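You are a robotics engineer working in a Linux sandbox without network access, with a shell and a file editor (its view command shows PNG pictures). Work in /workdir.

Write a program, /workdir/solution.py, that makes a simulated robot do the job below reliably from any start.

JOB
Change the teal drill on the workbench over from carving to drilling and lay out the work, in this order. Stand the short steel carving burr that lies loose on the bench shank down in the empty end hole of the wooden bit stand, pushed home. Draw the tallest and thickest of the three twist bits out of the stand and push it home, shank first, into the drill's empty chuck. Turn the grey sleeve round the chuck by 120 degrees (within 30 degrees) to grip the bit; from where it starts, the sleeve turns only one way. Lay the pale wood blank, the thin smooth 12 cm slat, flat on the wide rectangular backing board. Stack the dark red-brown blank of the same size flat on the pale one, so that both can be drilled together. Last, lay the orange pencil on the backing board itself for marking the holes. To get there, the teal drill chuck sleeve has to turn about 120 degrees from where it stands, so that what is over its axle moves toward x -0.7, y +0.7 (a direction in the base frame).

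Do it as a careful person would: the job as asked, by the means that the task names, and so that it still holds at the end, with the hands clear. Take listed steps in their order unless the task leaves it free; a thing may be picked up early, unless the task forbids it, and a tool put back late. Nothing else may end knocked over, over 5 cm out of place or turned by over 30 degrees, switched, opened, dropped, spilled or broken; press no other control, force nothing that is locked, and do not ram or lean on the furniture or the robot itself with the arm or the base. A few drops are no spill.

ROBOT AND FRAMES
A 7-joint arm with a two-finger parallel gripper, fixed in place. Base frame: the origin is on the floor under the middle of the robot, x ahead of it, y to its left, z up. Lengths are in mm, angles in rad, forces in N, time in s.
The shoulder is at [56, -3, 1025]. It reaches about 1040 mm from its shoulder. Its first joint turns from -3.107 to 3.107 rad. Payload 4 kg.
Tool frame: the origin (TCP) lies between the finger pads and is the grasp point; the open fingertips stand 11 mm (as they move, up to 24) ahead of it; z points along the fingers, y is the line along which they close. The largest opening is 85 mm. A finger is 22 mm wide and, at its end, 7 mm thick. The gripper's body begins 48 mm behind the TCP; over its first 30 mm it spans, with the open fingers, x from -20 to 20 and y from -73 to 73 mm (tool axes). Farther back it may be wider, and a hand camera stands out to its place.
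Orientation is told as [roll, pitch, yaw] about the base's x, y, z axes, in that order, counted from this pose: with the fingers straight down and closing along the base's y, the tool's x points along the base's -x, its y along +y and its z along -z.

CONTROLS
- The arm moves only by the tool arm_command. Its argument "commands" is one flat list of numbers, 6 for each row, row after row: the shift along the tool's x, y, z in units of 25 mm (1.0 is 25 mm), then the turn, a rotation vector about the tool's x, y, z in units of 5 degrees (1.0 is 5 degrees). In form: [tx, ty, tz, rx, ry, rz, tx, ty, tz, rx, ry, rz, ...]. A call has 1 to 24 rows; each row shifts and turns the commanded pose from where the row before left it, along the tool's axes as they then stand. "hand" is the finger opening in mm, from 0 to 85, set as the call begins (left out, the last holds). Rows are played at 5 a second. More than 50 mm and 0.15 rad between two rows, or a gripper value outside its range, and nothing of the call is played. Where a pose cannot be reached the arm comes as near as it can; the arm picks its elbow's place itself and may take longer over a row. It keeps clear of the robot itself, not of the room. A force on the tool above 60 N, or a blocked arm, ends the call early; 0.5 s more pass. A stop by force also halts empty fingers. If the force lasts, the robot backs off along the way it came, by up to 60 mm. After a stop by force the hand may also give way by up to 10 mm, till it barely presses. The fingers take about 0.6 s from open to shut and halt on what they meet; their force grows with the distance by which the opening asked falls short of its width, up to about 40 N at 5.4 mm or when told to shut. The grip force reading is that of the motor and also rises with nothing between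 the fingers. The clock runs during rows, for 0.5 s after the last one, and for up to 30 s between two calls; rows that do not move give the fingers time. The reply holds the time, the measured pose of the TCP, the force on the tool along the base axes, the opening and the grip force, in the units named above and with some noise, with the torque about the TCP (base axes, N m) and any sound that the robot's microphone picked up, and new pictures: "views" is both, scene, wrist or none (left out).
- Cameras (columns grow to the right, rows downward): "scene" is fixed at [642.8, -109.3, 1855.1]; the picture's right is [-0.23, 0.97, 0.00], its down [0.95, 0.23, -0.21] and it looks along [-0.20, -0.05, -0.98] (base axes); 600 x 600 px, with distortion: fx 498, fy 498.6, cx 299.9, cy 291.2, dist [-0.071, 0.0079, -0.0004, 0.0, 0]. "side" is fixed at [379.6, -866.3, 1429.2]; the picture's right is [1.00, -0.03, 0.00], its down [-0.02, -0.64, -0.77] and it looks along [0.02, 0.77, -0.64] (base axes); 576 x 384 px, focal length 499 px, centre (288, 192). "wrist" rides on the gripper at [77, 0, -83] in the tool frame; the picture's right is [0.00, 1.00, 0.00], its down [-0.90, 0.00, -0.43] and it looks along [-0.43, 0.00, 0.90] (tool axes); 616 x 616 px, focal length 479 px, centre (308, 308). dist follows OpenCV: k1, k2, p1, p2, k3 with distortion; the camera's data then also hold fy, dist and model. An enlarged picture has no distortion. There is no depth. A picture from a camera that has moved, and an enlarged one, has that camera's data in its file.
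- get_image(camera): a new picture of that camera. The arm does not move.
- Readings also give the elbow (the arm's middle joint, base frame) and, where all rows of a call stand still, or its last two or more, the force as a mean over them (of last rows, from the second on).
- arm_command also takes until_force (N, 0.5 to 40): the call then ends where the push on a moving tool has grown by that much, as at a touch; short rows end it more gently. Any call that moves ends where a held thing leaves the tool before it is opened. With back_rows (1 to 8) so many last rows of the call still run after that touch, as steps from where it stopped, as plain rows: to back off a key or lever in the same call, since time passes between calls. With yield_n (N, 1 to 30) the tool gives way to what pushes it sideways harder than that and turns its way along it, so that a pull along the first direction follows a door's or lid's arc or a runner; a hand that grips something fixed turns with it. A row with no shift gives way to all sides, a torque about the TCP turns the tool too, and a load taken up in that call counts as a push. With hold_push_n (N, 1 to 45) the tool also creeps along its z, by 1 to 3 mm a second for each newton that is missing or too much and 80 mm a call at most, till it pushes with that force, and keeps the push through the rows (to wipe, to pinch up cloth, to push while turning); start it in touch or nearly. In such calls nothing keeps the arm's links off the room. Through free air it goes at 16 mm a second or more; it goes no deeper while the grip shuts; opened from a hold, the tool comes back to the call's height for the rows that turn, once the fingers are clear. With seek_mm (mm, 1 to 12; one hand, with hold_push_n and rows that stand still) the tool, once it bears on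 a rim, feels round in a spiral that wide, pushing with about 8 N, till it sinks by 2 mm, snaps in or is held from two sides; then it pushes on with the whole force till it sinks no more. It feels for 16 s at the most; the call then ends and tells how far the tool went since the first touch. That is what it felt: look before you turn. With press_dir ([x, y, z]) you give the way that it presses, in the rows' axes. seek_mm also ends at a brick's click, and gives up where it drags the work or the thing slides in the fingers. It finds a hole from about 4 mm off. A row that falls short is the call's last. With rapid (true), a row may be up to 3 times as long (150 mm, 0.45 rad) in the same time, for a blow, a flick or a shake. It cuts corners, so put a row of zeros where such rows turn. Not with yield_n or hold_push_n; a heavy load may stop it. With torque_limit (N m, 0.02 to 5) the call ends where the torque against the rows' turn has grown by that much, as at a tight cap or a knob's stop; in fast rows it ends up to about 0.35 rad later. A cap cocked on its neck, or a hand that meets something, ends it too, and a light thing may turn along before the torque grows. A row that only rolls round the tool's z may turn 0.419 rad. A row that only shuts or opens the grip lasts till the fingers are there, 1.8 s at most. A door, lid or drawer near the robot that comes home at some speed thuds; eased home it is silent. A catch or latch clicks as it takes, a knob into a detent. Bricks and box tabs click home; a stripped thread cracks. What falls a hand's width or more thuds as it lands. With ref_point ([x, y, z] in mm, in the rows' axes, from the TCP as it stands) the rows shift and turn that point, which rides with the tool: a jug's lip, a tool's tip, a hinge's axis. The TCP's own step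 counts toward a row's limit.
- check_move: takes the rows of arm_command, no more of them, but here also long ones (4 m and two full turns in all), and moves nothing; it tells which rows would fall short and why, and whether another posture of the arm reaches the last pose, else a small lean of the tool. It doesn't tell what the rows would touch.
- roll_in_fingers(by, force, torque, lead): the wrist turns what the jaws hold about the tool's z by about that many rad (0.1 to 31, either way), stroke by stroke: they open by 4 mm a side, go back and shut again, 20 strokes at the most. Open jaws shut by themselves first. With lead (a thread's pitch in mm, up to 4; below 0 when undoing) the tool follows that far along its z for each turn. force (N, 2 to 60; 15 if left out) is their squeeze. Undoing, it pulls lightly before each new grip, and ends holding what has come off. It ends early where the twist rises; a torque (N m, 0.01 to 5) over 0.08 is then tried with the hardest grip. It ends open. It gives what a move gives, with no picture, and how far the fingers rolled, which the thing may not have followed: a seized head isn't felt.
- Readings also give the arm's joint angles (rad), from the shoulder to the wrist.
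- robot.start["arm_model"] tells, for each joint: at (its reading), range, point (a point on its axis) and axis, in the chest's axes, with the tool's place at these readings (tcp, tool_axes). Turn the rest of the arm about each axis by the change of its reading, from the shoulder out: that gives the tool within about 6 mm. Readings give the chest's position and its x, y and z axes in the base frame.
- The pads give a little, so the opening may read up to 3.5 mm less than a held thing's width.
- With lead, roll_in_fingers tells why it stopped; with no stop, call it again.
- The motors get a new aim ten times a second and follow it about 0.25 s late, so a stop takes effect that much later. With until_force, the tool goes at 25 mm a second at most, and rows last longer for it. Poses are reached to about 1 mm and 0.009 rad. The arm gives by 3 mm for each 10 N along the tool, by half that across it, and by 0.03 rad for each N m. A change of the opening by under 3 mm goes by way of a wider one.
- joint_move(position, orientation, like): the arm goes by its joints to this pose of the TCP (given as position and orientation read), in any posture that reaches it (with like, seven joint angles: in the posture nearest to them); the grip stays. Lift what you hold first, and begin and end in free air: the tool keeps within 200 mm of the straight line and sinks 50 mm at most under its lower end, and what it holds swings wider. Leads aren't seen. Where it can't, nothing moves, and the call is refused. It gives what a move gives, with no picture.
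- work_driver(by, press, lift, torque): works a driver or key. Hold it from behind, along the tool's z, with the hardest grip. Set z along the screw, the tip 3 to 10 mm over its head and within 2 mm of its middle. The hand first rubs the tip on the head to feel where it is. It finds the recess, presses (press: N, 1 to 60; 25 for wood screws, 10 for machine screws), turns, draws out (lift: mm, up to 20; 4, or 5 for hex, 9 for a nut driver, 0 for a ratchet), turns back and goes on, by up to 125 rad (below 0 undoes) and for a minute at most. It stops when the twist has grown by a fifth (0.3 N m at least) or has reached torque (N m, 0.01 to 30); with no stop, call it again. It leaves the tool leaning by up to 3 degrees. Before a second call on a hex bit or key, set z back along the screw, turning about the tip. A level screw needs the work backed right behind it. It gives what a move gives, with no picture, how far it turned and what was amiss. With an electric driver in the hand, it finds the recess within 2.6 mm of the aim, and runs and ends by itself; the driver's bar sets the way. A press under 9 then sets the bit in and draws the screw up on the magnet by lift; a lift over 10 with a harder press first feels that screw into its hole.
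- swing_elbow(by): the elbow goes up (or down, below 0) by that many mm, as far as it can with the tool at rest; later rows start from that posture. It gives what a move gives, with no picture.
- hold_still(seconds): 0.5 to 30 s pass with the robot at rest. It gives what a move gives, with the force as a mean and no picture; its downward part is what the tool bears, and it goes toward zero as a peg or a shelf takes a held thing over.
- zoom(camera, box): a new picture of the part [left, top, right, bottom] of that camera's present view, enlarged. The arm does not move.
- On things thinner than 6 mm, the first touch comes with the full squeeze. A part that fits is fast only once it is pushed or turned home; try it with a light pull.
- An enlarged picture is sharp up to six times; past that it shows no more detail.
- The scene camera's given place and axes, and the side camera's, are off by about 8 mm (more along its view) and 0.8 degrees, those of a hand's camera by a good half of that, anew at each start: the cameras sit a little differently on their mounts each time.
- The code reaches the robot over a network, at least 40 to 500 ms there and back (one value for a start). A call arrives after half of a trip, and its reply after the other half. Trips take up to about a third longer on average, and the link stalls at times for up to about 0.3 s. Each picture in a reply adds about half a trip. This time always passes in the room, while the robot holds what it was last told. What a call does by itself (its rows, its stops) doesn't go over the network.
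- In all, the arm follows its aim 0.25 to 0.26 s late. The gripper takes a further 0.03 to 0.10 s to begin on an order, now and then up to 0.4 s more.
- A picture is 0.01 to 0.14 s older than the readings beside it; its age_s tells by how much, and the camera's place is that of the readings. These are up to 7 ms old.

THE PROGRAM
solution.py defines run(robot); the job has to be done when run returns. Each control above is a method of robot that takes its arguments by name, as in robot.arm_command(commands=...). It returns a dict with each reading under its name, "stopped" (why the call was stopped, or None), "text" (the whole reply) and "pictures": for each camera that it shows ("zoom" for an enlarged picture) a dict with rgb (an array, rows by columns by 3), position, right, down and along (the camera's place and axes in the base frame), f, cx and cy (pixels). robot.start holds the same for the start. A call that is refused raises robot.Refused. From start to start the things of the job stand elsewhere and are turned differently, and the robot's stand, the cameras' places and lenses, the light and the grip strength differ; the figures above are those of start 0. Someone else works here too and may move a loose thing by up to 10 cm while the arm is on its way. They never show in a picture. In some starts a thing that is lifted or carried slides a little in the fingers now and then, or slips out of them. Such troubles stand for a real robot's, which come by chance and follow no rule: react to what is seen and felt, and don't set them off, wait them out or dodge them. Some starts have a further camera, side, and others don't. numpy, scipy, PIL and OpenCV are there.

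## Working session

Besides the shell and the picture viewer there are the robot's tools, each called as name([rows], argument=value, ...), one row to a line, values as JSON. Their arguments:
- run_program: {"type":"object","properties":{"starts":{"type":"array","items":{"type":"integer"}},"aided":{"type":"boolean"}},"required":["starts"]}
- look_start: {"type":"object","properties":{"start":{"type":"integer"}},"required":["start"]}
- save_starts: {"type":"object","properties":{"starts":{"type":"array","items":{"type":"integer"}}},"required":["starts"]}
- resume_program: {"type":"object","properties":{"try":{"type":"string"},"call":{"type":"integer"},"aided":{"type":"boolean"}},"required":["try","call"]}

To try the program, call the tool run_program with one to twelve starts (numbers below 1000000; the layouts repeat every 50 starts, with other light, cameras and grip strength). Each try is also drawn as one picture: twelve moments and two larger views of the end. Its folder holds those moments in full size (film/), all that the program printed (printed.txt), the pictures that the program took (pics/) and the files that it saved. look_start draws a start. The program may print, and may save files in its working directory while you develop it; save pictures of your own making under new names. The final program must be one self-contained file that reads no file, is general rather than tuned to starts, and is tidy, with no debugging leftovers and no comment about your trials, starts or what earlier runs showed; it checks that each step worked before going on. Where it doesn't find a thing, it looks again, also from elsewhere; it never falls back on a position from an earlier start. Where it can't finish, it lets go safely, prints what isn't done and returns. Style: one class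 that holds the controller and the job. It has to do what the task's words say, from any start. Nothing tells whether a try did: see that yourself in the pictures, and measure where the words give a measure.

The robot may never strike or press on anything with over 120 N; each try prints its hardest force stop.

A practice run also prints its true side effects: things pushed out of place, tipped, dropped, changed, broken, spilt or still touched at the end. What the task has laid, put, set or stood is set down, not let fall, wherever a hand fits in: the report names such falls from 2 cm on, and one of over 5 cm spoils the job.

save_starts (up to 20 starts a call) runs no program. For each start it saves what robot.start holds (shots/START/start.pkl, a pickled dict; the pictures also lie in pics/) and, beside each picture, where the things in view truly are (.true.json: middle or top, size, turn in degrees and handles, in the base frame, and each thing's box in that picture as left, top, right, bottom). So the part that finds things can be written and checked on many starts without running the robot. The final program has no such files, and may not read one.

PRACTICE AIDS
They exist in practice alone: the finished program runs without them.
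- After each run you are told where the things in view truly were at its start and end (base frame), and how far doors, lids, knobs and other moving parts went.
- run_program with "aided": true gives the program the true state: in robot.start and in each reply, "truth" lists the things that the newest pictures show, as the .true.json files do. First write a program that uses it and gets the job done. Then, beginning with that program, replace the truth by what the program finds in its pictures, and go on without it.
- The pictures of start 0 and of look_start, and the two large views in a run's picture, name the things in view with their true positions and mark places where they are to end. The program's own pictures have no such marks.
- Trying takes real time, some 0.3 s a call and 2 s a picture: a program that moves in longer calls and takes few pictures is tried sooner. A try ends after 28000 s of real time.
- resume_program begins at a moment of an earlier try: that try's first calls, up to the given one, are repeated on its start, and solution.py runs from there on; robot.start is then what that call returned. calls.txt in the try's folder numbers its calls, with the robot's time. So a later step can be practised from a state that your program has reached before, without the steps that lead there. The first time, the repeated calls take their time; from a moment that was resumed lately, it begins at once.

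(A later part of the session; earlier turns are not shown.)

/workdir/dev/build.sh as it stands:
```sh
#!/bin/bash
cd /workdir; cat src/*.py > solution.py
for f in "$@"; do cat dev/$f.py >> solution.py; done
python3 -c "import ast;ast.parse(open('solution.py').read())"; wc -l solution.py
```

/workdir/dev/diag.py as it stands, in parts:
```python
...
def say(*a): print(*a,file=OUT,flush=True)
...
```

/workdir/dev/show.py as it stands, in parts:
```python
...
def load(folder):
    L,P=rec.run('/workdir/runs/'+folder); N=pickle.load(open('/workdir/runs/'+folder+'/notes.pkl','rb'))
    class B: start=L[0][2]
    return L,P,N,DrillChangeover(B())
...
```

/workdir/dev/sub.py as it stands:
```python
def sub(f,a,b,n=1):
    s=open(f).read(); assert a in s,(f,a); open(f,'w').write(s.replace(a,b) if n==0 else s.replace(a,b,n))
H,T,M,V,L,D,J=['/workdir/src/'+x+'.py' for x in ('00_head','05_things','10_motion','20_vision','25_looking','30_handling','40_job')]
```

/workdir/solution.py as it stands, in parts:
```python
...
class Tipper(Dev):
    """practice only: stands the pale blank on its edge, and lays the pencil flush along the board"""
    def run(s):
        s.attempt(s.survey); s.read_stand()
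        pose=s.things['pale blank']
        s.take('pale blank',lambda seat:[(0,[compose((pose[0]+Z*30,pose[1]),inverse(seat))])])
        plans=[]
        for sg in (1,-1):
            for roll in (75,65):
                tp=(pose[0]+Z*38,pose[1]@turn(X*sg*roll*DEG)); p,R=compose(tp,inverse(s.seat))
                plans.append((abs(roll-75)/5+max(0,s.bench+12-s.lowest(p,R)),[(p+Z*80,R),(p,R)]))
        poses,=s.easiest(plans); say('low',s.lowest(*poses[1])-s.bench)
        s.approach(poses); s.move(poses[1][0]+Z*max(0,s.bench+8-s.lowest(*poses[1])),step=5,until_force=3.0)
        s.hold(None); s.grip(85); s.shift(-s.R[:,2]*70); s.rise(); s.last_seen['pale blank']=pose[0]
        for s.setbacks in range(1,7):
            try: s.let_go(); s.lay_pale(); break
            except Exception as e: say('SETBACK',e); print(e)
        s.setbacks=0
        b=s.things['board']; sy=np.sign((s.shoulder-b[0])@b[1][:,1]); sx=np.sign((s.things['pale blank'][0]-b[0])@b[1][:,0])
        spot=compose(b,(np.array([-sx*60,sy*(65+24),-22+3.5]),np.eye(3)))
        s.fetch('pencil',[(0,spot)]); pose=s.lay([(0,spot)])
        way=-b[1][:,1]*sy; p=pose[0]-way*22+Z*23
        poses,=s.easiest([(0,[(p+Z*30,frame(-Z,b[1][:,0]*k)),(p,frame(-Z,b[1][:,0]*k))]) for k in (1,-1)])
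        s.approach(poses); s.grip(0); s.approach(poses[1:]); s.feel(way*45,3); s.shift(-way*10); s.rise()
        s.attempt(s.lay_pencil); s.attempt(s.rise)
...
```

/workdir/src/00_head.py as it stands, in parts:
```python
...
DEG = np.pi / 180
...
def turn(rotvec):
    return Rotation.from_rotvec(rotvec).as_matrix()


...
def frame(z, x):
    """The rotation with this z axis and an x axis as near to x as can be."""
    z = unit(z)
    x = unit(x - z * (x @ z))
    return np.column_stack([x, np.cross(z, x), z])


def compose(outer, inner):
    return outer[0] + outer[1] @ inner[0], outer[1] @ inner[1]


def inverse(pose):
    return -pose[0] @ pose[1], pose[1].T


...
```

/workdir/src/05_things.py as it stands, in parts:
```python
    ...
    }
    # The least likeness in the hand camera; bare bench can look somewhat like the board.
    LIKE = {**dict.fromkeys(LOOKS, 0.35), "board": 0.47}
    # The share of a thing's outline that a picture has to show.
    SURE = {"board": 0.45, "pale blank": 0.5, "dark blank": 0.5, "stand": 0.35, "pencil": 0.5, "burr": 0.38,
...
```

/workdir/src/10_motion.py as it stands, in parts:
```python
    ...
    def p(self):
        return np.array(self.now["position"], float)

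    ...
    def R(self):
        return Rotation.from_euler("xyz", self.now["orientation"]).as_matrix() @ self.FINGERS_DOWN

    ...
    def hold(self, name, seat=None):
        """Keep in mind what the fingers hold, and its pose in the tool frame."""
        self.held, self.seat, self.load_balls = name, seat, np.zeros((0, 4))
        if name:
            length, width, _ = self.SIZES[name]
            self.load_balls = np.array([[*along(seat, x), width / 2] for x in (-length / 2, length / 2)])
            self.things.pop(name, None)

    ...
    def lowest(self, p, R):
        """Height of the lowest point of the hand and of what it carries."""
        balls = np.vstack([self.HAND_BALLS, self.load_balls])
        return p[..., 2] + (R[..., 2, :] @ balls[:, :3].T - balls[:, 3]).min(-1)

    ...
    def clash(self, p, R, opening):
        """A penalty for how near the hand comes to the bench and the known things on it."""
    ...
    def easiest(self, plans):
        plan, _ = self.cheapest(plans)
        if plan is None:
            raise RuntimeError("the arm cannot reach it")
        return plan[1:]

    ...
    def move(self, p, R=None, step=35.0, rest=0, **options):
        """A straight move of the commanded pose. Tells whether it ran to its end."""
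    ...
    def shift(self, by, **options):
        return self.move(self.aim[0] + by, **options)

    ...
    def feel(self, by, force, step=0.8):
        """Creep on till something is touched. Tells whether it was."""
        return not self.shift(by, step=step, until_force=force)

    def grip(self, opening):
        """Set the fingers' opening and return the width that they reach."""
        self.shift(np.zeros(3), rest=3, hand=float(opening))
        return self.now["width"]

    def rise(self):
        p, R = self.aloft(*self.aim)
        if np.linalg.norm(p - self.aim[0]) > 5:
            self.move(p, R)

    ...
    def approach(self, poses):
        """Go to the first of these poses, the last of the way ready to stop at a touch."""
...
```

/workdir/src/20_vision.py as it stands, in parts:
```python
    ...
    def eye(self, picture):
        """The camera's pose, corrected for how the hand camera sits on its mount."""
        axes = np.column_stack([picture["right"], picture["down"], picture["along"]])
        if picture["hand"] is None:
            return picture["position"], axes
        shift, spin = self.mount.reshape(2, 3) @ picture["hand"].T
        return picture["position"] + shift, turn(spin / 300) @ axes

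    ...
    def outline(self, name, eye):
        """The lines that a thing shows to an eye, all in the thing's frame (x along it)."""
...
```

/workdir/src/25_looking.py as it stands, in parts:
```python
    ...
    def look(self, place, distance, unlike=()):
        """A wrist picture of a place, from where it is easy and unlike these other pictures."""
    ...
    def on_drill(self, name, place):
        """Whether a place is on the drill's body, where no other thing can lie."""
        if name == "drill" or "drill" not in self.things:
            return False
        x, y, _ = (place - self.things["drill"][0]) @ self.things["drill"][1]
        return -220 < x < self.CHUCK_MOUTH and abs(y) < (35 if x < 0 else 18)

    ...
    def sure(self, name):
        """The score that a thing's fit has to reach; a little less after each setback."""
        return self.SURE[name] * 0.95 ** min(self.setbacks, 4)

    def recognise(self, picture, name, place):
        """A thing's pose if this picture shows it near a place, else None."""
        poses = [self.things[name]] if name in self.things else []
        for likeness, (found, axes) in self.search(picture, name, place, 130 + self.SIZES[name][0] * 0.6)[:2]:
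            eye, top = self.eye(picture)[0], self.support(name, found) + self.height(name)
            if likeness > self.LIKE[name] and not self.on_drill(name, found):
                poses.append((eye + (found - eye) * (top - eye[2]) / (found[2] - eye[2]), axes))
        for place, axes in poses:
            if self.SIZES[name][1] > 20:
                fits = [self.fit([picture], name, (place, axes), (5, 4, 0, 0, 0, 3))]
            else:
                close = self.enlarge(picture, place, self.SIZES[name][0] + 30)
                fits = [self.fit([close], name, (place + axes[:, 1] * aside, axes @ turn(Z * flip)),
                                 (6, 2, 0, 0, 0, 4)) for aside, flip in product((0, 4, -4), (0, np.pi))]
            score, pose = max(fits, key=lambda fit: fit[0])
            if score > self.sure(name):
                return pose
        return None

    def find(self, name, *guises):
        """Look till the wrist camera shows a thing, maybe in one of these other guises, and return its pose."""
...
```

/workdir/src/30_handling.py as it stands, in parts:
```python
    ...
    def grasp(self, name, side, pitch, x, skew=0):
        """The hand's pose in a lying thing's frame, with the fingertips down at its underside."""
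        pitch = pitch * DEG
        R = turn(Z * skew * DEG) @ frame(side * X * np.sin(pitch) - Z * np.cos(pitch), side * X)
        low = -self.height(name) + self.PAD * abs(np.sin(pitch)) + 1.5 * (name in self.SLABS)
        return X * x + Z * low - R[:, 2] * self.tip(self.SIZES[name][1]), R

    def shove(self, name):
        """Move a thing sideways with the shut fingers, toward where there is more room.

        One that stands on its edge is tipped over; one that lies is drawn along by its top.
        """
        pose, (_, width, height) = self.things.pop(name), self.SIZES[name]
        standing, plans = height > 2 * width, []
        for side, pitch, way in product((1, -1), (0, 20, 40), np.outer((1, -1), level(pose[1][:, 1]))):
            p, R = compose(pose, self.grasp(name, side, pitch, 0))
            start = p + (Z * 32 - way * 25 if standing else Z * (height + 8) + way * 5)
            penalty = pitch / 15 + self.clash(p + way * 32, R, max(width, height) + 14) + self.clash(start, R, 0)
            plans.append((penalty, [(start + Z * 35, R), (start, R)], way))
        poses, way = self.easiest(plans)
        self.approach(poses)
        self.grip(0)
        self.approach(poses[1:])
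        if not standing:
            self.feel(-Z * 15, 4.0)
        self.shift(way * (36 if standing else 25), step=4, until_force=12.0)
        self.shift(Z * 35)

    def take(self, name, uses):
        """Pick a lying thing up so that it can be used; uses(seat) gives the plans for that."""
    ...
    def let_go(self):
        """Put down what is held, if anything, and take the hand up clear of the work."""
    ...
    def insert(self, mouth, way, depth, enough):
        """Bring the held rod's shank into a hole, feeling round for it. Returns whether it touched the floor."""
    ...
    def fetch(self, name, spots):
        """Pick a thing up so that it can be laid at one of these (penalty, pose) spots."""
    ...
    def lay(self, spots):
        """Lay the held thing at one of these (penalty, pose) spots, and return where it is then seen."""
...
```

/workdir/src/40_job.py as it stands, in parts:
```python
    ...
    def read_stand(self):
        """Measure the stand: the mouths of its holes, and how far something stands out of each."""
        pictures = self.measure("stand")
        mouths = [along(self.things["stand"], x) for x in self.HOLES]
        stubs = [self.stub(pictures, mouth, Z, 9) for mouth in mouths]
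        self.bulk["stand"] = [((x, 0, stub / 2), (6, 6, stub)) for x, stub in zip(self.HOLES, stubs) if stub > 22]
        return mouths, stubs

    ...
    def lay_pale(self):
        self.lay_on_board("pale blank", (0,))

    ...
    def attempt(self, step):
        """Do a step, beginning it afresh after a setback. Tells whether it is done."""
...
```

```bash
cd /workdir; cat > /tmp/f.py <<'EOF'
import pickle,glob
for f in sorted(glob.glob('runs/0[012][0-9]_*/log.pkl')):
    try: log=pickle.load(open(f,'rb'))
    except Exception as e: continue
    seen=set()
    for i,e in enumerate(log):
        r=e[-1]
        if not isinstance(r,dict): continue
        for t in r.get('truth',[]):
            if 'blank' in t['name'] and 60<t.get('tilt',0)<120 and (t['name']) not in seen:
                seen.add(t['name']); print(f,i,t['name'],t.get('centre'),t.get('tilt'),r.get('time_s'),r.get('position'))
EOF
python3 /tmp/f.py; grep -l "on edge" runs/*/diag.txt; grep -E '^(FOUND|SETB|DROP|STEP)' runs/016_start8/diag.txt | cut -c1-150 | sed -n 8,30p;  grep -E '^(FOUND|SETB|DROP|STEP)' runs/017_start8/diag.txt | cut -c1-150 | head -20
```

```text
runs/016_start8/log.pkl 204 dark wood blank [363.0, -387.0, 822.0] 90 353.8 [362.1, -379.4, 989.2]
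runs/020_start16/log.pkl 79 pale wood blank [266.0, -339.0, 1011.0] 65 139.9 [254.2, -343.5, 1016.6]
runs/020_start6/log.pkl 76 pale wood blank [332.0, -262.0, 1015.0] 75 167.1 [319.5, -266.1, 1018.0]
FOUND pencil [ 708.2 -391.5  803.5] [10.8  2.9  0.5] yaw -0.4 tilt 0 (#30)
FOUND stand [ 232.6 -427.9  834. ] [2.6 1.9 0. ] (#34)
STEP lay_pale 0
FOUND board [ 500.2 -560.3  822. ] [ 0.2 -0.3 11. ] yaw 0.0 tilt 0 (#62)
FOUND pale blank [ 532.1 -407.   818. ] [ 0.1 -0.1  0. ] yaw 0.6 tilt 0 (#66)
DROP pale blank [ 510.5 -507.6  989.4]
SETBACK lay_pale the pale blank slipped out of the fingers
STEP lay_pale 1
FOUND board [ 500.3 -560.5  822. ] [ 0.3 -0.5 11. ] yaw 0.0 tilt 0 (#86)
FOUND pale blank [ 512.8 -508.7  840. ] [0.1 0.4 0. ] yaw -0.2 tilt 0 (#90)
FOUND pale blank [ 402.2 -540.3  840. ] [ 0.2 -0.3  0. ] yaw -0.0 tilt 0 (#145)
STEP stack_dark 0
FOUND dark blank [ 653.3 -263.2  818. ] [-0.2 -0.3  0. ] yaw 0.3 tilt 0 (#149)
DROP dark blank [ 438.3 -503.3  988.6]
SETBACK stack_dark the dark blank slipped out of the fingers
STEP stack_dark 1
FOUND dark blank [ 360.2 -378.9  819.1] [-0.7  0.6  1.1] yaw 0.2 tilt 180 (#168)
FOUND pale blank [ 402.1 -540.3  840. ] [ 0.1 -0.3  0. ] yaw 0.0 tilt 0 (#211)
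SETBACK stack_dark 'NoneType' object is not subscriptable
STEP stack_dark 2
SETBACK stack_dark the dark blank is nowhere to be seen
STEP stack_dark 3
SETBACK stack_dark the dark blank is nowhere to be seen
```

```bash
cd /workdir; grep -E '^(FOUND|SETB|DROP|STEP|MEAS)' runs/019_start8/diag.txt | cut -c1-150 | head -14; sed -n 200,212p runs/016_start8/calls.txt | cut -c1-160; grep -E '#(19[6-9]|20[0-9]|21[0-2]) ' runs/016_start8/diag.txt | cut -c1-200; python3 - <<'EOF'
import pickle
log=pickle.load(open('/workdir/runs/016_start8/log.pkl','rb'))
for i in range(190,240):
    for t in log[i][2].get('truth',[]):
        if 'dark' in t['name']: print(i,log[i][0],t.get('centre'),t.get('tilt'),t.get('yaw'))
EOF
```

```text
FOUND stand [ 233.2 -429.8  834. ] [3.2 0.1 0. ] (#5)
FOUND board [ 639.2 -351.2  822. ] [139.9 208.3  11. ] yaw 0.2 tilt 0 (#22)
FOUND pencil [ 700.7 -397.6  825.5] [-1.1 -2.1 22.5] yaw -0.2 tilt 0 (#28)
FOUND stand [ 227.5 -429.8  834. ] [-2.5  0.1  0. ] (#32)
MEASURED stand [ 0.3 -0.2 -0. ] (#55)
FOUND board [ 647.1 -349.7  822. ] [147.5 210.   11. ] yaw 0.1 tilt 0 (#71)
FOUND board [ 500.4 -559.3  823.1] [ 0.4  0.7 12.1] yaw 0.1 tilt 0 (#86)
FOUND pale blank [ 403.3 -540.2  840. ] [ 1.3 -0.2  0. ] yaw 0.6 tilt 0 (#90)
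FOUND pale blank [ 403.2 -540.1  840. ] [ 1.2 -0.1  0. ] yaw 0.5 tilt 0 (#93)
MEASURED pale blank [ 0.7 -0.2 -0.8] yaw 0.5 tilt 0 (#117)
FOUND pale blank [ 399.7 -541.   841.1] [-0.3 -0.   1.1] yaw 0.1 tilt 0 (#139)
FOUND dark blank [ 435.8 -465.7  819.1] [ -1.7  -0.8 -18.9] yaw 0.7 tilt 20 (#143)
FOUND dark blank [ 435.6 -465.6  819.1] [ -1.6  -0.5 -18.9] yaw 0.5 tilt 20 (#146)
MEASURED dark blank [-0.4 -0.3 -0.2] yaw 0.4 tilt 20 (#170)
200 347.7 s arm_command
201 348.5 s arm_command
202 350.1 s arm_command
203 351.8 s arm_command
204 353.8 s arm_command
205 356.2 s joint_move
206 357.1 s arm_command
207 357.2 s get_image
208 361.8 s joint_move
209 362.6 s arm_command
210 364.6 s arm_command
211 364.7 s get_image
212 367.4 s joint_move
   #196 343.5 arm_c {'hand': 59.0} [360.6, -378.3, 867.0] F[-0.08, -0.03, -0.16] T[-0.02, 0.0, 0.04] w58.9/0.0  
   #197 get_image {'camera': 'wrist'}
   #198 346.3 arm_c {'until_force': 4.0} [360.9, -377.8, 825.3] F[-0.4, -0.3, 0.2] T[0.01, -0.02, -0.01] w58.9/0.0  
   #199 get_image {'camera': 'wrist'}
   #200 347.7 arm_c  [361.8, -379.0, 825.6] F[0.6, 0.0, 0.1] T[0.03, 0.0, 0.04] w58.9/0.1  
   #201 348.5 arm_c {'until_force': 3.0} [361.5, -378.8, 822.2] F[-0.2, 0.5, -0.2] T[0.0, 0.0, -0.03] w58.9/0.0  
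   #202 350.1 arm_c {'hand': 0.0} [361.5, -378.6, 822.1] F[-0.2, -0.2, -0.1] T[0.02, -0.02, 0.01] w44.7/39.7  
   #203 351.8 arm_c  [360.6, -377.6, 872.3] F[0.0, 0.1, -0.7] T[0.0, -0.02, -0.01] w44.7/39.9  
   #204 353.8 arm_c  [362.1, -379.4, 989.2] F[0.7, -0.1, 0.3] T[-0.02, -0.02, -0.03] w0.1/29.5 stopped in row 4: the held thing left the tool; the commande 
   #205 356.2 joint  [459.4, -5.9, 1130.8] F[0.1, -0.5, 0.6] T[0.0, -0.05, 0.0] w0.1/29.6  
   #206 357.1 arm_c {'until_force': 7.0} [459.7, -6.3, 1131.2] F[0.08, -0.02, -0.55] T[-0.01, -0.02, 0.02] w0.1/30.1  
   #207 get_image {'camera': 'scene'}
   #208 361.8 joint  [412.1, -521.4, 1009.7] F[-0.7, 0.0, -0.1] T[-0.01, -0.04, -0.01] w0.1/29.7  
   #209 362.6 arm_c {'until_force': 7.0} [412.4, -521.1, 1010.0] F[0.09, 0.05, -0.19] T[-0.01, 0.04, 0.05] w0.1/30.2  
   #210 364.6 arm_c {'hand': 85.0} [412.0, -521.4, 1009.5] F[-0.26, -0.06, -0.1] T[0.01, -0.01, -0.01] w84.9/0.1  
   #211 get_image {'camera': 'wrist'}
   #212 367.4 joint  [387.8, -357.6, 1010.0] F[-0.1, -0.4, -0.1] T[-0.03, -0.01, 0.03] w84.9/0.2  
190 get_image [360.0, -378.0, 809.0] 180 145.0
191 zoom [360.0, -378.0, 809.0] 180 145.0
192 arm_command [360.0, -378.0, 809.0] 180 145.0
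193 joint_move [360.0, -378.0, 809.0] 180 145.0
194 joint_move [360.0, -378.0, 809.0] 180 145.0
195 arm_command [360.0, -378.0, 809.0] 180 145.0
196 arm_command [360.0, -378.0, 809.0] 180 145.0
197 get_image [360.0, -378.0, 809.0] 180 145.0
198 arm_command [360.0, -378.0, 809.0] 180 145.0
199 get_image [360.0, -378.0, 809.0] 180 145.0
200 arm_command [360.0, -378.0, 809.0] 180 145.0
201 arm_command [360.0, -378.0, 809.0] 180 145.0
202 arm_command [360.0, -378.0, 809.0] 180 145.0
203 arm_command [360.0, -377.0, 859.0] 180 145.0
204 arm_command [363.0, -387.0, 822.0] 90 126.0
205 joint_move [363.0, -387.0, 822.0] 90 126.0
206 arm_command [363.0, -387.0, 822.0] 90 126.0
207 get_image [363.0, -387.0, 822.0] 90 126.0
208 joint_move [363.0, -387.0, 822.0] 90 126.0
209 arm_command [363.0, -387.0, 822.0] 90 126.0
210 arm_command [363.0, -387.0, 822.0] 90 126.0
211 get_image [363.0, -387.0, 822.0] 90 126.0
212 joint_move [363.0, -387.0, 822.0] 90 126.0
213 arm_command [363.0, -387.0, 822.0] 90 126.0
214 arm_command [363.0, -387.0, 822.0] 90 126.0
215 get_image [363.0, -387.0, 822.0] 90 126.0
216 joint_move [363.0, -387.0, 822.0] 90 126.0
217 arm_command [363.0, -387.0, 822.0] 90 126.0
218 get_image [363.0, -387.0, 822.0] 90 126.0
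219 joint_move [363.0, -387.0, 822.0] 90 126.0
220 joint_move [363.0, -387.0, 822.0] 90 126.0
221 arm_command [363.0, -387.0, 822.0] 90 126.0
222 get_image [363.0, -387.0, 822.0] 90 126.0
223 joint_move [363.0, -387.0, 822.0] 90 126.0
224 arm_command [363.0, -387.0, 822.0] 90 126.0
225 arm_command [363.0, -387.0, 822.0] 90 126.0
226 get_image [363.0, -387.0, 822.0] 90 126.0
227 joint_move [363.0, -387.0, 822.0] 90 126.0
228 arm_command [363.0, -387.0, 822.0] 90 126.0
229 arm_command [363.0, -387.0, 822.0] 90 126.0
230 get_image [363.0, -387.0, 822.0] 90 126.0
231 joint_move [363.0, -387.0, 822.0] 90 126.0
232 joint_move [363.0, -387.0, 822.0] 90 126.0
233 joint_move [363.0, -387.0, 822.0] 90 126.0
234 arm_command [363.0, -387.0, 822.0] 90 126.0
235 arm_command [363.0, -387.0, 822.0] 90 126.0
236 get_image [363.0, -387.0, 822.0] 90 126.0
237 arm_command [363.0, -387.0, 822.0] 90 126.0
238 joint_move [363.0, -387.0, 822.0] 90 126.0
239 arm_command [363.0, -387.0, 822.0] 90 126.0
```

```bash
cd /workdir/dev; cat > /tmp/p.py <<'EOF'
from sub import *
sub(D,'''            p, R = compose(pose, self.grasp(name, side, pitch, 0))
            start = p + (Z * 32 - way * 25 if standing else Z * (height + 8) + way * 5)
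''','''            p, R = compose(pose, self.grasp(name, side, pitch, 0, 0 if standing else 90))
            start = p + (Z * (height - 8) - way * 25 if standing else Z * (height + 8) + way * 10)
''')
sub(D,'''            penalty = pitch / 15 + self.clash(p + way * 32, R, max(width, height) + 14) + self.clash(start, R, 0)
''','''            after = compose((pose[0] + way * 32, pose[1]), self.grasp(name, side, pitch, 0))
            penalty = pitch / 15 + self.clash(*after, max(width, height) + 14) + self.clash(start, R, 0)
''')
EOF
python3 -c "import sys;sys.path.insert(0,'.');exec(open('/tmp/p.py').read())"
cat > tip.py <<'EOF'

class Tipper(Dev):
    """practice only: stands the pale blank on its edge, and lays the pencil flush along the board"""
    def run(s):
        s.attempt(s.survey); s.read_stand()
        G=s.GRIPS
        for k in range(4):
          try:
            s.let_go(); s.GRIPS={**G,'pale blank':((1,-1),(0,),(46,-46),(0,))}
            pose=s.find('pale blank')
            s.take('pale blank',lambda seat:[(0,[compose((pose[0]+Z*30,pose[1]),inverse(seat))])])
            s.GRIPS=G; plans=[]; end=np.sign(inverse(s.seat)[0][0])
            for sg in (1,-1):
              for yaw in range(0,360,30):
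                ax=turn(Z*yaw*DEG)@pose[1]@turn(Y*0)
                tp=(pose[0]+Z*48,ax@turn(-Y*end*24*DEG)@turn(X*sg*90*DEG)); p,R=compose(tp,inverse(s.seat))
                plans.append((s.clash(p,R,85)/3,[(p+Z*80,R),(p,R)],ax[:,0]*end))
            poses,out=s.easiest(plans); say('low',s.lowest(*poses[1])-s.bench)
            s.approach(poses); s.move(poses[1][0]+Z*(s.bench+4-s.lowest(*poses[1])),step=5,until_force=3.0)
            s.hold(None); s.grip(70); s.shift(out*50,step=6); s.shift(-s.R[:,2]*50); s.rise(); s.last_seen['pale blank']=pose[0]
            s.look(pose[0],300); t=s.robot.T['pale wood blank']; say('TILT',t.get('tilt'))
            if 60<t.get('tilt')<120: break
          except Exception as e: say('HARNESS',e)
        s.GRIPS=G
        for s.setbacks in range(1,7):
            try: s.let_go(); s.lay_pale(); break
            except Exception as e: say('SETBACK',e); print(e)
        s.setbacks=0
        b=s.things['board']; sy=np.sign((s.shoulder-b[0])@b[1][:,1]); sx=np.sign((s.things['pale blank'][0]-b[0])@b[1][:,0])
        spot=compose(b,(np.array([-sx*60,sy*(65+24),-22+3.5]),np.eye(3)))
        for k in range(3):
            try: s.let_go(); s.fetch('pencil',[(0,spot)]); pose=s.lay([(0,spot)]); break
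            except Exception as e: say('HARNESS',e)
        way=-b[1][:,1]*sy; p=pose[0]-way*22+Z*23
        poses,=s.easiest([(0,[(p+Z*30,frame(-Z,b[1][:,0]*k)),(p,frame(-Z,b[1][:,0]*k))]) for k in (1,-1)])
        s.approach(poses); s.grip(0); s.approach(poses[1:]); s.feel(way*45,3); s.shift(-way*10); s.rise()
        s.TRIES=5; s.attempt(s.lay_pencil); s.attempt(s.rise)
Dev=Tipper
EOF
./build.sh diag tip
```

```text
1332 solution.py
```

run_program(starts=[6,18], aided=true)

```text
start 6: the program ran to its end; ended at 1053 s after 473 calls; force stops 0; side effects: none; picture: runs/021_start6/film.png
truly, at the start (base frame, mm): carving burr middle [90.0, -354.0, 803.0], turned 28.0 degrees; fourth stand hole top [188.0, -430.0, 808.0], turned -90.0 degrees; thick drill bit middle [216.0, -430.0, 857.0], turned 180.0 degrees; teal drill chuck mouth top [54.0, -554.0, 835.0], turned 89.0 degrees; teal drill chuck sleeve middle [41.0, -554.0, 835.0], turned to 0.0 degrees (shut 0.0, open 240.0); pale wood blank middle [324.0, -264.0, 809.0], turned -73.0 degrees; backing board top [500.0, -560.0, 822.0], turned -90.0 degrees; dark wood blank middle [465.0, -303.0, 809.0], turned 97.0 degrees; orange pencil middle [795.0, -408.0, 803.0], turned -63.0 degrees; medium drill bit middle [244.0, -430.0, 852.0], turned -180.0 degrees; thin drill bit middle [272.0, -430.0, 847.0], turned 180.0 degrees; wooden bit stand middle [230.0, -430.0, 817.0], turned 180.0 degrees
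truly, at the end (base frame, mm): carving burr middle [90.0, -354.0, 803.0], turned 28.0 degrees; fourth stand hole top [188.0, -430.0, 808.0], turned -90.0 degrees; thick drill bit middle [216.0, -430.0, 857.0], turned 180.0 degrees; teal drill chuck mouth top [54.0, -554.0, 835.0], turned 89.0 degrees; teal drill chuck sleeve middle [41.0, -554.0, 835.0], turned to 0.0 degrees (shut 0.0, open 240.0); pale wood blank middle [399.0, -561.0, 831.0], turned 180.0 degrees; backing board top [500.0, -562.0, 822.0], turned -90.0 degrees; dark wood blank middle [465.0, -303.0, 809.0], turned 97.0 degrees; orange pencil middle [569.0, -494.0, 803.0], turned 0.0 degrees; backing board middle [500.0, -562.0, 811.0], turned 180.0 degrees; wood paring middle [610.0, -665.0, 802.0], turned 10.0 degrees; thin drill bit middle [272.0, -430.0, 847.0], turned 180.0 degrees; wood paring middle [830.0, -510.0, 802.0], turned -30.0 degrees; medium drill bit middle [244.0, -430.0, 852.0], turned -180.0 degrees; sanding block middle [690.0, -730.0, 815.0], turned 180.0 degrees; left bench drawer middle [690.0, -432.0, 656.0], slid to 0.0 (shut 0.0, open 360.0)
truly, parts that move: teal drill chuck sleeve turns from 0 (shut) to 240 (open) degrees: 0 at the start, 0 to 0 on the way, 0 at the end; teal drill chuck turns from 0 (shut) to 360 (open) degrees: 0 at the start, 0 to 0 on the way, 0 at the end; middle bench drawer slides from 0 (shut) to 360 (open) mm: 0 at the start, 0 to 0 on the way, 0 at the end; teal drill direction switch slides from 0 (shut) to 6 (open) mm: -0 at the start, -0 to -0 on the way, -0 at the end; teal drill trigger slides from 0 (shut) to 9 (open) mm: -0 at the start, -0 to -0 on the way, -0 at the end; teal drill lock button slides from 0 (shut) to 4 (open) mm: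 -0 at the start, -0 to -0 on the way, -0 at the end; vice jaw slides from -30 (shut) to 15 (open) mm: 0 at the start, 0 to 0 on the way, 0 at the end; vice screw bar turns from -2700 (shut) to 1350 (open) degrees: 0 at the start, 0 to 0 on the way, 0 at the end
lay_pencil: the fingers met something beside the pencil
lay_pencil: the fingers met something beside the pencil
lay_pencil: the fingers met something beside the pencil
lay_pencil: the fingers met something beside the pencil
lay_pencil: the fingers met something beside the pencil
calls 474 cpu 69

start 18: the program crashed; ended at 433 s after 225 calls; force stops 0; side effects: blank is still touched; picture: runs/021_start18/film.png
truly, at the start (base frame, mm): carving burr middle [40.0, -404.0, 803.0], turned 28.0 degrees; fourth stand hole top [138.0, -480.0, 808.0], turned -90.0 degrees; thick drill bit middle [166.0, -480.0, 857.0], turned 180.0 degrees; teal drill chuck mouth top [4.0, -604.0, 835.0], turned 89.0 degrees; teal drill chuck sleeve middle [-9.0, -604.0, 835.0], turned to 0.0 degrees (shut 0.0, open 240.0); pale wood blank middle [356.0, -344.0, 809.0], turned 92.0 degrees; backing board top [450.0, -610.0, 822.0], turned -90.0 degrees; dark wood blank middle [459.0, -460.0, 809.0], turned -34.0 degrees; orange pencil middle [595.0, -347.0, 803.0], turned -50.0 degrees; medium drill bit middle [194.0, -480.0, 852.0], turned 180.0 degrees; thin drill bit middle [222.0, -480.0, 847.0], turned 180.0 degrees; wooden bit stand middle [180.0, -480.0, 817.0], turned 180.0 degrees; teal drill chuck middle [1.0, -604.0, 835.0], turned to 0.0 degrees (shut 0.0, open 360.0)
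truly, at the end (base frame, mm): carving burr middle [40.0, -404.0, 803.0], turned 28.0 degrees; fourth stand hole top [138.0, -480.0, 808.0], turned -90.0 degrees; thick drill bit middle [166.0, -480.0, 857.0], turned 180.0 degrees; teal drill chuck mouth top [4.0, -604.0, 835.0], turned 89.0 degrees; teal drill chuck sleeve middle [-9.0, -604.0, 835.0], turned to 0.0 degrees (shut 0.0, open 240.0); pale wood blank middle [350.0, -611.0, 831.0], turned 180.0 degrees; backing board top [450.0, -610.0, 822.0], turned -90.0 degrees; dark wood blank middle [459.0, -460.0, 809.0], turned -34.0 degrees; orange pencil middle [520.0, -522.0, 803.0], turned 0.0 degrees; backing board middle [450.0, -610.0, 811.0], turned 180.0 degrees; wood paring middle [560.0, -715.0, 802.0], turned 10.0 degrees; left bench drawer middle [640.0, -482.0, 656.0], slid to 0.0 (shut 0.0, open 360.0); wood paring middle [780.0, -560.0, 802.0], turned -30.0 degrees; thin drill bit middle [222.0, -480.0, 847.0], turned 180.0 degrees; sanding block middle [640.0, -780.0, 815.0], turned 180.0 degrees; medium drill bit middle [194.0, -480.0, 852.0], turned 180.0 degrees
truly, parts that move: teal drill chuck sleeve turns from 0 (shut) to 240 (open) degrees: 0 at the start, 0 to 0 on the way, 0 at the end; teal drill chuck turns from 0 (shut) to 360 (open) degrees: 0 at the start, 0 to 0 on the way, 0 at the end; middle bench drawer slides from 0 (shut) to 360 (open) mm: 0 at the start, 0 to 0 on the way, 0 at the end; teal drill direction switch slides from 0 (shut) to 6 (open) mm: -0 at the start, -0 to -0 on the way, -0 at the end; teal drill trigger slides from 0 (shut) to 9 (open) mm: -0 at the start, -0 to -0 on the way, -0 at the end; teal drill lock button slides from 0 (shut) to 4 (open) mm: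 -0 at the start, -0 to -0 on the way, -0 at the end; left bench drawer slides from 0 (shut) to 360 (open) mm: 0 at the start, 0 to 0 on the way, 0 at the end; vice screw bar turns from -2700 (shut) to 1350 (open) degrees: 0 at the start, 0 to 0 on the way, 0 at the end
calls 226 cpu 39
Traceback (most recent call last):
  File "solution.py", line 1293, in run
    try: me.run()
         ~~~~~~^^
  File "solution.py", line 1330, in run
    s.approach(poses); s.grip(0); s.approach(poses[1:]); s.feel(way*45,3); s.shift(-way*10); s.rise()
                                  ~~~~~~~~~~^^^^^^^^^^^
  File "solution.py", line 450, in approach
    raise RuntimeError("something is in the hand's way")
RuntimeError: something is in the hand's way
```

```bash
cd /workdir/runs; for d in 021_start6 021_start18; do echo == $d; grep -E '^(FOUND|SETB|HARN|TILT|low|MEAS)' $d/diag.txt | cut -c1-150 | sed -n 9,26p; done; cd 021_start6;  n=$(grep -n 'STEP lay_pencil 2' diag.txt | cut -d: -f1); m=$(grep -n 'STEP lay_pencil 3' diag.txt | cut -d: -f1); sed -n "${n},${m}p" diag.txt | grep -vE '^  (fit|search)' | tail -16 | cut -c1-200; cd ../021_start18; tail -8 diag.txt | cut -c1-200
```

```text
== 021_start6
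MEASURED stand [ 0.2 -0.4  0.1] (#57)
FOUND pale blank [ 324.4 -264.3  818. ] [-0.4 -0.3  0. ] yaw -0.5 tilt 0 (#62)
FOUND pale blank [ 324.4 -264.3  818. ] [-0.4 -0.3  0. ] yaw -0.5 tilt 0 (#65)
HARNESS the pale blank is no longer where it was
FOUND pale blank [ 286.7 -304.8  819. ] [-0.  -0.7  1. ] yaw 0.1 tilt 0 (#74)
FOUND pale blank [ 286.1 -305.2  819. ] [-0.2 -0.   1. ] yaw 0.1 tilt 0 (#78)
low 15.205521784071493
TILT 90
FOUND board [ 500.  -560.5  822. ] [ 0.  -0.5 11. ] yaw -0.0 tilt 0 (#107)
FOUND ('pale blank on edge',) [ 267.5 -296.3  846. ] [ 0.5  0.1 15. ] yaw -0.2 tilt 90 (#112)
FOUND pale blank on edge [ 267.4 -296.5  846. ] [ 0.6 -0.1 15. ] yaw -0.2 tilt 90 (#116)
MEASURED pale blank on edge [ 0.5  0.3 13.3] yaw -0.2 tilt 90 (#137)
FOUND pale blank [ 287.6 -278.4  819.1] [-0.1  0.5  1.1] yaw -0.2 tilt 180 (#150)
MEASURED pale blank [ 0.1  0.3 -0.6] yaw -0.2 tilt 180 (#173)
FOUND pale blank [ 399.8 -559.9  840. ] [0.8 0.1 0. ] yaw 0.1 tilt 180 (#198)
FOUND pencil [ 791.2 -400.2  803.5] [ 8.6 -0.1  0.5] yaw -0.3 tilt 0 (#203)
FOUND pencil [ 559.2 -471.8  804.5] [8.8 0.8 1.5] yaw -0.1 tilt 0 (#229)
FOUND board [ 500.4 -562.3  822. ] [ 0.4 -0.3 11. ] yaw -0.3 tilt 0 (#242)
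== 021_start18
MEASURED stand [-0.1 -0.2 -0.4] (#63)
FOUND pale blank [ 356.1 -344.   818. ] [-0.  -0.1  0. ] yaw 0.1 tilt 0 (#67)
FOUND pale blank [ 356. -344.  818.] [0. 0. 0.] yaw -0.0 tilt 0 (#70)
low 14.554584950384765
TILT 90
FOUND board [ 449.8 -610.3  822. ] [-0.2 -0.3 11. ] yaw 0.0 tilt 0 (#100)
FOUND ('pale blank on edge',) [ 337.  -341.9  845.7] [ 0.  -0.1 14.7] yaw -0.5 tilt 90 (#105)
FOUND pale blank on edge [ 336.8 -342.   845.7] [ 0.2  0.1 14.7] yaw -0.5 tilt 90 (#109)
MEASURED pale blank on edge [ 0.2 -0.1 13.4] yaw -0.4 tilt 90 (#130)
FOUND pale blank [ 351.7 -318.1  819. ] [0.2 0.3 1. ] yaw -0.3 tilt 180 (#143)
MEASURED pale blank [ 0.2  0.3 -0.7] yaw -0.2 tilt 180 (#166)
FOUND pale blank [ 349.8 -610.8  840. ] [ 0.2 -0.2  0. ] yaw 0.2 tilt 180 (#192)
FOUND pencil [ 588.9 -340.2  803.5] [9.1 0.4 0.5] yaw -0.4 tilt 0 (#197)
FOUND pencil [ 510.6 -522.3  804.6] [9.4 0.3 1.6] yaw -0.2 tilt 0 (#221)
   #345 745.2 arm_c {'until_force': 4.0} [543.4, -493.0, 846.5] F[0.3, 0.2, 0.5] T[0.01, -0.01, -0.03] w21.7/0.1 stopped in row 8: the force on the tool changed by as much a 
   #346 746.3 arm_c  [542.9, -493.0, 880.5] F[-0.3, -0.3, -0.5] T[0.04, -0.04, -0.01] w21.7/0.0  
   #347 748.0 arm_c  [544.3, -493.8, 987.9] F[-0.4, 0.8, -0.4] T[0.04, -0.01, -0.04] w21.7/0.1  
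   #348 751.5 joint  [573.5, -473.3, 1060.7] F[-0.2, 0.0, -0.4] T[-0.01, -0.01, 0.0] w21.7/0.1  
   #349 755.7 joint  [572.6, -470.4, 1047.1] F[0.1, -0.2, 0.3] T[-0.02, 0.01, -0.02] w21.7/0.1  
   #350 758.6 joint  [559.9, -475.1, 988.4] F[-0.7, -0.1, -0.6] T[-0.01, -0.03, 0.02] w21.7/0.0  
   #351 764.0 arm_c {'until_force': 7.0} [560.6, -474.9, 876.3] F[0.1, 0.5, 0.6] T[-0.01, -0.04, -0.01] w21.7/0.1  
   #352 765.8 arm_c {'hand': 0.0} [560.7, -474.9, 876.6] F[-0.16, -0.09, 0.01] T[-0.03, 0.04, -0.03] w0.0/27.9  
   #353 768.2 arm_c {'until_force': 7.0} [560.9, -475.4, 842.5] F[-0.3, 0.9, 0.0] T[-0.03, 0.0, 0.01] w0.0/28.0  
   #354 773.0 arm_c {'until_force': 4.0} [559.6, -474.5, 827.5] F[0.5, 0.3, 0.0] T[0.02, 0.0, 0.01] w0.0/27.9  
   #355 775.5 arm_c {'until_force': 12.0} [560.3, -448.8, 828.3] F[-0.3, -0.5, -0.7] T[-0.02, -0.02, 0.0] w0.0/27.9  
   #356 776.6 arm_c  [559.7, -448.8, 860.8] F[0.9, -0.1, -0.2] T[0.0, -0.01, 0.0] w0.0/28.1  
SETBACK lay_pencil the fingers met something beside the pencil
   #357 778.5 arm_c {'hand': 12.0} [560.1, -449.5, 861.5] F[-0.16, 0.03, 0.1] T[0.02, -0.01, -0.01] w11.7/0.0  
   #358 780.1 arm_c  [560.6, -447.0, 987.9] F[-0.7, 0.1, -1.0] T[-0.01, 0.02, 0.04] w11.7/0.2  
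STEP lay_pencil 3
  fit pencil 1 (6.0, 2.0, 0.0, 0.0, 0.0, 4.0) 0.76 moved [0.3 3.6 0. ] [ 0.   0.  -0.1]
  fit pencil 1 (6.0, 2.0, 0.0, 0.0, 0.0, 4.0) 0.76 moved [-0.3  4.3  0. ] [ 0.   0.  -0.2]
  fit pencil 1 (6.0, 2.0, 0.0, 0.0, 0.0, 4.0) 0.76 moved [ 0.3 -4.3  0. ] [ 0.   0.  -0.2]
FOUND pencil [ 510.6 -522.3  804.6] [9.4 0.3 1.6] yaw -0.2 tilt 0 (#221)
   #222 422.7 joint  [500.6, -489.4, 987.9] F[0.8, -0.2, -0.8] T[-0.05, 0.04, -0.05] w85.0/0.1  
   #223 428.6 arm_c {'until_force': 7.0} [510.6, -500.8, 857.9] F[0.2, 0.8, 0.4] T[-0.03, 0.0, -0.02] w85.0/0.0  
   #224 430.8 arm_c {'hand': 0.0} [510.7, -500.7, 857.8] F[0.09, -0.15, 0.39] T[0.0, -0.02, 0.03] w0.0/33.5  
   #225 432.7 arm_c {'until_force': 7.0} [510.9, -499.2, 841.7] F[-0.1, 0.1, 1.1] T[-0.01, -0.03, 0.03] w0.0/33.7 stopped in row 3: the force on the tool changed by as much a 
```

```bash
cd /workdir/dev; cat > /tmp/p.py <<'EOF'
from sub import *
sub(D,'penalty = pitch / 15 + self.clash(*after','penalty = pitch + self.clash(*after')
EOF
python3 -c "import sys;sys.path.insert(0,'.');exec(open('/tmp/p.py').read())"
cat > flush.py <<'EOF'

class Flush(Dev):
    def run(s):
        s.rise(); s.grip(85); s.read_stand(); s.find('board'); s.last_seen['pencil']=np.array([569,-494,803.])
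        s.TRIES=6; s.attempt(s.lay_pencil); s.attempt(s.rise)
Dev=Flush
EOF
./build.sh diag flush; grep -n 'STEP lay_pencil 0' -B4 ../runs/021_start6/diag.txt | cut -c1-150
```

```text
1300 solution.py
389-   #235 497.6 arm_c {'until_force': 3} [558.9, -483.5, 827.9] F[-0.4, -0.2, 0.2] T[0.02, 0.03, -0.02] w0.0/28.1 stopped in row 22: the force on th
390-   #236 498.7 arm_c  [558.5, -473.6, 827.6] F[-1.2, -0.2, -0.1] T[-0.01, 0.02, 0.01] w0.0/27.9  
391-   #237 500.6 arm_c  [539.1, -454.8, 987.7] F[0.5, 0.3, 0.0] T[0.01, 0.01, 0.03] w0.0/28.8  
392-   #238 502.9 arm_c {'hand': 12.0} [538.6, -454.7, 987.4] F[0.08, -0.04, 0.07] T[0.0, -0.01, 0.0] w12.0/0.1  
393:STEP lay_pencil 0
```

resume_program(try="021_start6", call=238, aided=true)

```text
start 6: the program crashed; ended at 724 s after 111 calls; force stops 0; side effects: none; picture: runs/022_start6/film.png
truly, at the start (base frame, mm): carving burr middle [90.0, -354.0, 803.0], turned 28.0 degrees; fourth stand hole top [188.0, -430.0, 808.0], turned -90.0 degrees; thick drill bit middle [216.0, -430.0, 857.0], turned 180.0 degrees; teal drill chuck mouth top [54.0, -554.0, 835.0], turned 89.0 degrees; teal drill chuck sleeve middle [41.0, -554.0, 835.0], turned to 0.0 degrees (shut 0.0, open 240.0); pale wood blank middle [324.0, -264.0, 809.0], turned -73.0 degrees; backing board top [500.0, -560.0, 822.0], turned -90.0 degrees; dark wood blank middle [465.0, -303.0, 809.0], turned 97.0 degrees; orange pencil middle [795.0, -408.0, 803.0], turned -63.0 degrees; medium drill bit middle [244.0, -430.0, 852.0], turned -180.0 degrees; thin drill bit middle [272.0, -430.0, 847.0], turned 180.0 degrees; wooden bit stand middle [230.0, -430.0, 817.0], turned 180.0 degrees
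truly, at the end (base frame, mm): carving burr middle [90.0, -354.0, 803.0], turned 28.0 degrees; fourth stand hole top [188.0, -430.0, 808.0], turned -90.0 degrees; thick drill bit middle [216.0, -430.0, 857.0], turned 180.0 degrees; teal drill chuck mouth top [54.0, -554.0, 835.0], turned 89.0 degrees; teal drill chuck sleeve middle [41.0, -554.0, 835.0], turned to 0.0 degrees (shut 0.0, open 240.0); pale wood blank middle [392.0, -561.0, 831.0], turned 180.0 degrees; backing board top [500.0, -562.0, 822.0], turned -90.0 degrees; dark wood blank middle [465.0, -303.0, 809.0], turned 97.0 degrees; orange pencil middle [568.0, -493.0, 803.0], turned 0.0 degrees; quench tin middle [-305.0, -520.0, 848.0], turned -90.0 degrees; teal drill middle [-97.0, -630.0, 827.0], turned 0.0 degrees; teal drill direction switch middle [-130.0, -596.0, 827.0], slid to -0.0 (shut 0.0, open 6.0); teal drill chuck middle [51.0, -554.0, 835.0], turned to 0.0 degrees (shut 0.0, open 360.0); teal drill trigger middle [-137.0, -618.0, 828.0], slid to -0.0 (shut 0.0, open 9.0); teal drill lock button middle [-173.0, -642.0, 848.0], slid to -0.0 (shut 0.0, open 4.0)
truly, parts that move: teal drill chuck sleeve turns from 0 (shut) to 240 (open) degrees: 0 at the start, 0 to 0 on the way, 0 at the end; teal drill chuck turns from 0 (shut) to 360 (open) degrees: 0 at the start, 0 to 0 on the way, 0 at the end; middle bench drawer slides from 0 (shut) to 360 (open) mm: 0 at the start, 0 to 0 on the way, 0 at the end; teal drill direction switch slides from 0 (shut) to 6 (open) mm: -0 at the start, -0 to -0 on the way, -0 at the end; teal drill trigger slides from 0 (shut) to 9 (open) mm: -0 at the start, -0 to -0 on the way, -0 at the end; teal drill lock button slides from 0 (shut) to 4 (open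) mm: -0 at the start, -0 to -0 on the way, -0 at the end; vice jaw slides from -30 (shut) to 15 (open) mm: 0 at the start, 0 to 0 on the way, 0 at the end; vice screw bar turns from -2700 (shut) to 1350 (open) degrees: 0 at the start, 0 to 0 on the way, 0 at the end
calls 110 cpu 16
Traceback (most recent call last):
  File "solution.py", line 1293, in run
    try: me.run()
         ~~~~~~^^
  File "solution.py", line 1298, in run
    s.rise(); s.grip(85); s.read_stand(); s.find('board'); s.last_seen['pencil']=np.array([569,-494,803.])
                                          ~~~~~~^^^^^^^^^
  File "solution.py", line 1269, in find
    say('find',name); p=super().find(name,*g); say('FOUND',name if name in s.things else g,p[0],s.miss(name,p)); return p
                        ~~~~~~~~~~~~^^^^^^^^^
  File "solution.py", line 803, in find
    raise RuntimeError(f"the {name} is nowhere to be seen")
RuntimeError: the board is nowhere to be seen
```

```bash
cd /workdir/dev; cat > /tmp/p.py <<'EOF'
from sub import *
sub(T,'''    # The least likeness in the hand camera; bare bench can look somewhat like the board.
    LIKE = {**dict.fromkeys(LOOKS, 0.35), "board": 0.47}
''','''
''')
sub(L,'''        poses = [self.things[name]] if name in self.things else []
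''','''        poses = [(*self.things[name], 0)] if name in self.things else []
''')
sub(L,'''            if likeness > self.LIKE[name] and not self.on_drill(name, found):
                poses.append((eye + (found - eye) * (top - eye[2]) / (found[2] - eye[2]), axes))
        for place, axes in poses:
''','''            # Bare bench can look somewhat like the board, which then has to show more of its outline.
            doubt = max(0.55 - likeness, 0) if name == "board" else 0
            if likeness > 0.35 - doubt / 4 and not self.on_drill(name, found):
                poses.append((eye + (found - eye) * (top - eye[2]) / (found[2] - eye[2]), axes, doubt))
        for place, axes, doubt in poses:
''')
sub(L,'''            if score > self.sure(name):
                return pose''','''            if score > self.sure(name) + doubt:
                return pose''')
EOF
python3 -c "import sys;sys.path.insert(0,'.');exec(open('/tmp/p.py').read())"; ./build.sh diag flush; grep -A1 'search board' ../runs/022_start6/diag.txt | cut -c1-170 | head -20
```

```text
1301 solution.py
  search board scene [(0.42, [135.0, -718.0]), (0.42, [227.0, -718.0]), (0.42, [135.0, -662.0]), (0.4, [-133.0, -334.0])] 1s
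   #30 555.2 arm_c  [336.0, -392.8, 985.2] F[0.6, 0.3, 0.0] T[-0.01, 0.01, -0.01] w85.3/0.2  
--
  search board scene [(0.47, [495.0, -558.0]), (0.43, [-81.0, -334.0]), (0.42, [-133.0, -334.0]), (0.41, [135.0, -662.0])] 1s
   #34 566.3 joint  [-19.0, -397.0, 1127.6] F[-0.2, 1.2, -0.4] T[-0.01, 0.01, 0.0] w85.3/0.0  
--
  search board scene [(0.49, [495.0, -558.0]), (0.41, [135.0, -718.0]), (0.4, [-81.0, -334.0]), (0.4, [135.0, -662.0])] 1s
   #38 577.0 joint  [424.0, -547.8, 1108.6] F[-0.6, 0.4, 0.2] T[-0.04, 0.0, -0.02] w85.3/0.1  
--
  search board wrist [(0.45, [501.0, -560.0]), (0.29, [633.0, -564.0]), (0.24, [573.0, -561.0]), (0.23, [501.0, -480.0])] 0s
   #43 590.8 joint  [310.1, -536.6, 1006.3] F[-1.2, 0.3, 0.7] T[-0.02, -0.02, 0.02] w85.3/0.1  
--
  search board wrist [(0.46, [497.0, -560.0]), (0.36, [589.0, -476.0]), (0.35, [501.0, -476.0]), (0.33, [645.0, -348.0])] 0s
   #48 600.8 joint  [194.4, -560.6, 1009.7] F[0.5, -0.5, 0.3] T[0.02, -0.02, 0.0] w85.3/0.0  
--
  search board wrist [(0.45, [245.0, -716.0]), (0.3, [217.0, -661.0]), (0.27, [273.0, -659.0]), (0.24, [409.0, -716.0])] 0s
   #53 613.0 joint  [-46.0, -593.5, 1012.2] F[-0.2, -0.7, -0.1] T[0.04, -0.01, 0.02] w85.3/0.1  
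--
  search board wrist [(0.35, [193.0, -712.0]), (0.33, [309.0, -712.0]), (0.33, [245.0, -712.0]), (0.25, [93.0, -668.0])] 0s
   #58 623.9 joint  [119.1, -639.8, 1005.6] F[0.2, -0.8, -0.4] T[0.0, 0.01, -0.03] w85.3/0.0  
```

resume_program(try="021_start6", call=238, aided=true)

```text
start 6: the program ran to its end; ended at 1267 s after 325 calls; force stops 0; side effects: none; picture: runs/023_start6/film.png
truly, at the start (base frame, mm): carving burr middle [90.0, -354.0, 803.0], turned 28.0 degrees; fourth stand hole top [188.0, -430.0, 808.0], turned -90.0 degrees; thick drill bit middle [216.0, -430.0, 857.0], turned 180.0 degrees; teal drill chuck mouth top [54.0, -554.0, 835.0], turned 89.0 degrees; teal drill chuck sleeve middle [41.0, -554.0, 835.0], turned to 0.0 degrees (shut 0.0, open 240.0); pale wood blank middle [324.0, -264.0, 809.0], turned -73.0 degrees; backing board top [500.0, -560.0, 822.0], turned -90.0 degrees; dark wood blank middle [465.0, -303.0, 809.0], turned 97.0 degrees; orange pencil middle [795.0, -408.0, 803.0], turned -63.0 degrees; medium drill bit middle [244.0, -430.0, 852.0], turned -180.0 degrees; thin drill bit middle [272.0, -430.0, 847.0], turned 180.0 degrees; wooden bit stand middle [230.0, -430.0, 817.0], turned 180.0 degrees
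truly, at the end (base frame, mm): carving burr middle [90.0, -354.0, 803.0], turned 28.0 degrees; fourth stand hole top [188.0, -430.0, 808.0], turned -90.0 degrees; thick drill bit middle [216.0, -430.0, 857.0], turned 180.0 degrees; teal drill chuck mouth top [54.0, -554.0, 835.0], turned 89.0 degrees; teal drill chuck sleeve middle [41.0, -554.0, 835.0], turned to 0.0 degrees (shut 0.0, open 240.0); pale wood blank middle [392.0, -561.0, 831.0], turned 180.0 degrees; backing board top [500.0, -562.0, 822.0], turned -90.0 degrees; dark wood blank middle [465.0, -303.0, 809.0], turned 97.0 degrees; orange pencil middle [566.0, -489.0, 803.0], turned -1.0 degrees; backing board middle [500.0, -562.0, 811.0], turned 180.0 degrees; wood paring middle [610.0, -665.0, 802.0], turned 10.0 degrees; thin drill bit middle [272.0, -430.0, 847.0], turned 180.0 degrees; medium drill bit middle [244.0, -430.0, 852.0], turned -180.0 degrees; wood paring middle [830.0, -510.0, 802.0], turned -30.0 degrees; wooden bit stand middle [230.0, -430.0, 817.0], turned 180.0 degrees; left bench drawer middle [690.0, -432.0, 656.0], slid to 0.0 (shut 0.0, open 360.0)
truly, parts that move: teal drill chuck sleeve turns from 0 (shut) to 240 (open) degrees: 0 at the start, 0 to 0 on the way, 0 at the end; teal drill chuck turns from 0 (shut) to 360 (open) degrees: 0 at the start, 0 to 0 on the way, 0 at the end; middle bench drawer slides from 0 (shut) to 360 (open) mm: 0 at the start, 0 to 0 on the way, 0 at the end; teal drill direction switch slides from 0 (shut) to 6 (open) mm: -0 at the start, -0 to -0 on the way, -0 at the end; teal drill trigger slides from 0 (shut) to 9 (open) mm: -0 at the start, -0 to -0 on the way, -0 at the end; teal drill lock button slides from 0 (shut) to 4 (open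) mm: -0 at the start, -0 to -0 on the way, -0 at the end; left bench drawer slides from 0 (shut) to 360 (open) mm: 0 at the start, 0 to 0 on the way, 0 at the end; vice jaw slides from -30 (shut) to 15 (open) mm: 0 at the start, 0 to 0 on the way, 0 at the end
lay_pencil: the fingers met something beside the pencil
lay_pencil: the fingers met something beside the pencil
lay_pencil: the fingers met something beside the pencil
lay_pencil: the fingers met something beside the pencil
lay_pencil: the fingers met something beside the pencil
lay_pencil: the fingers met something beside the pencil
calls 324 cpu 57
```

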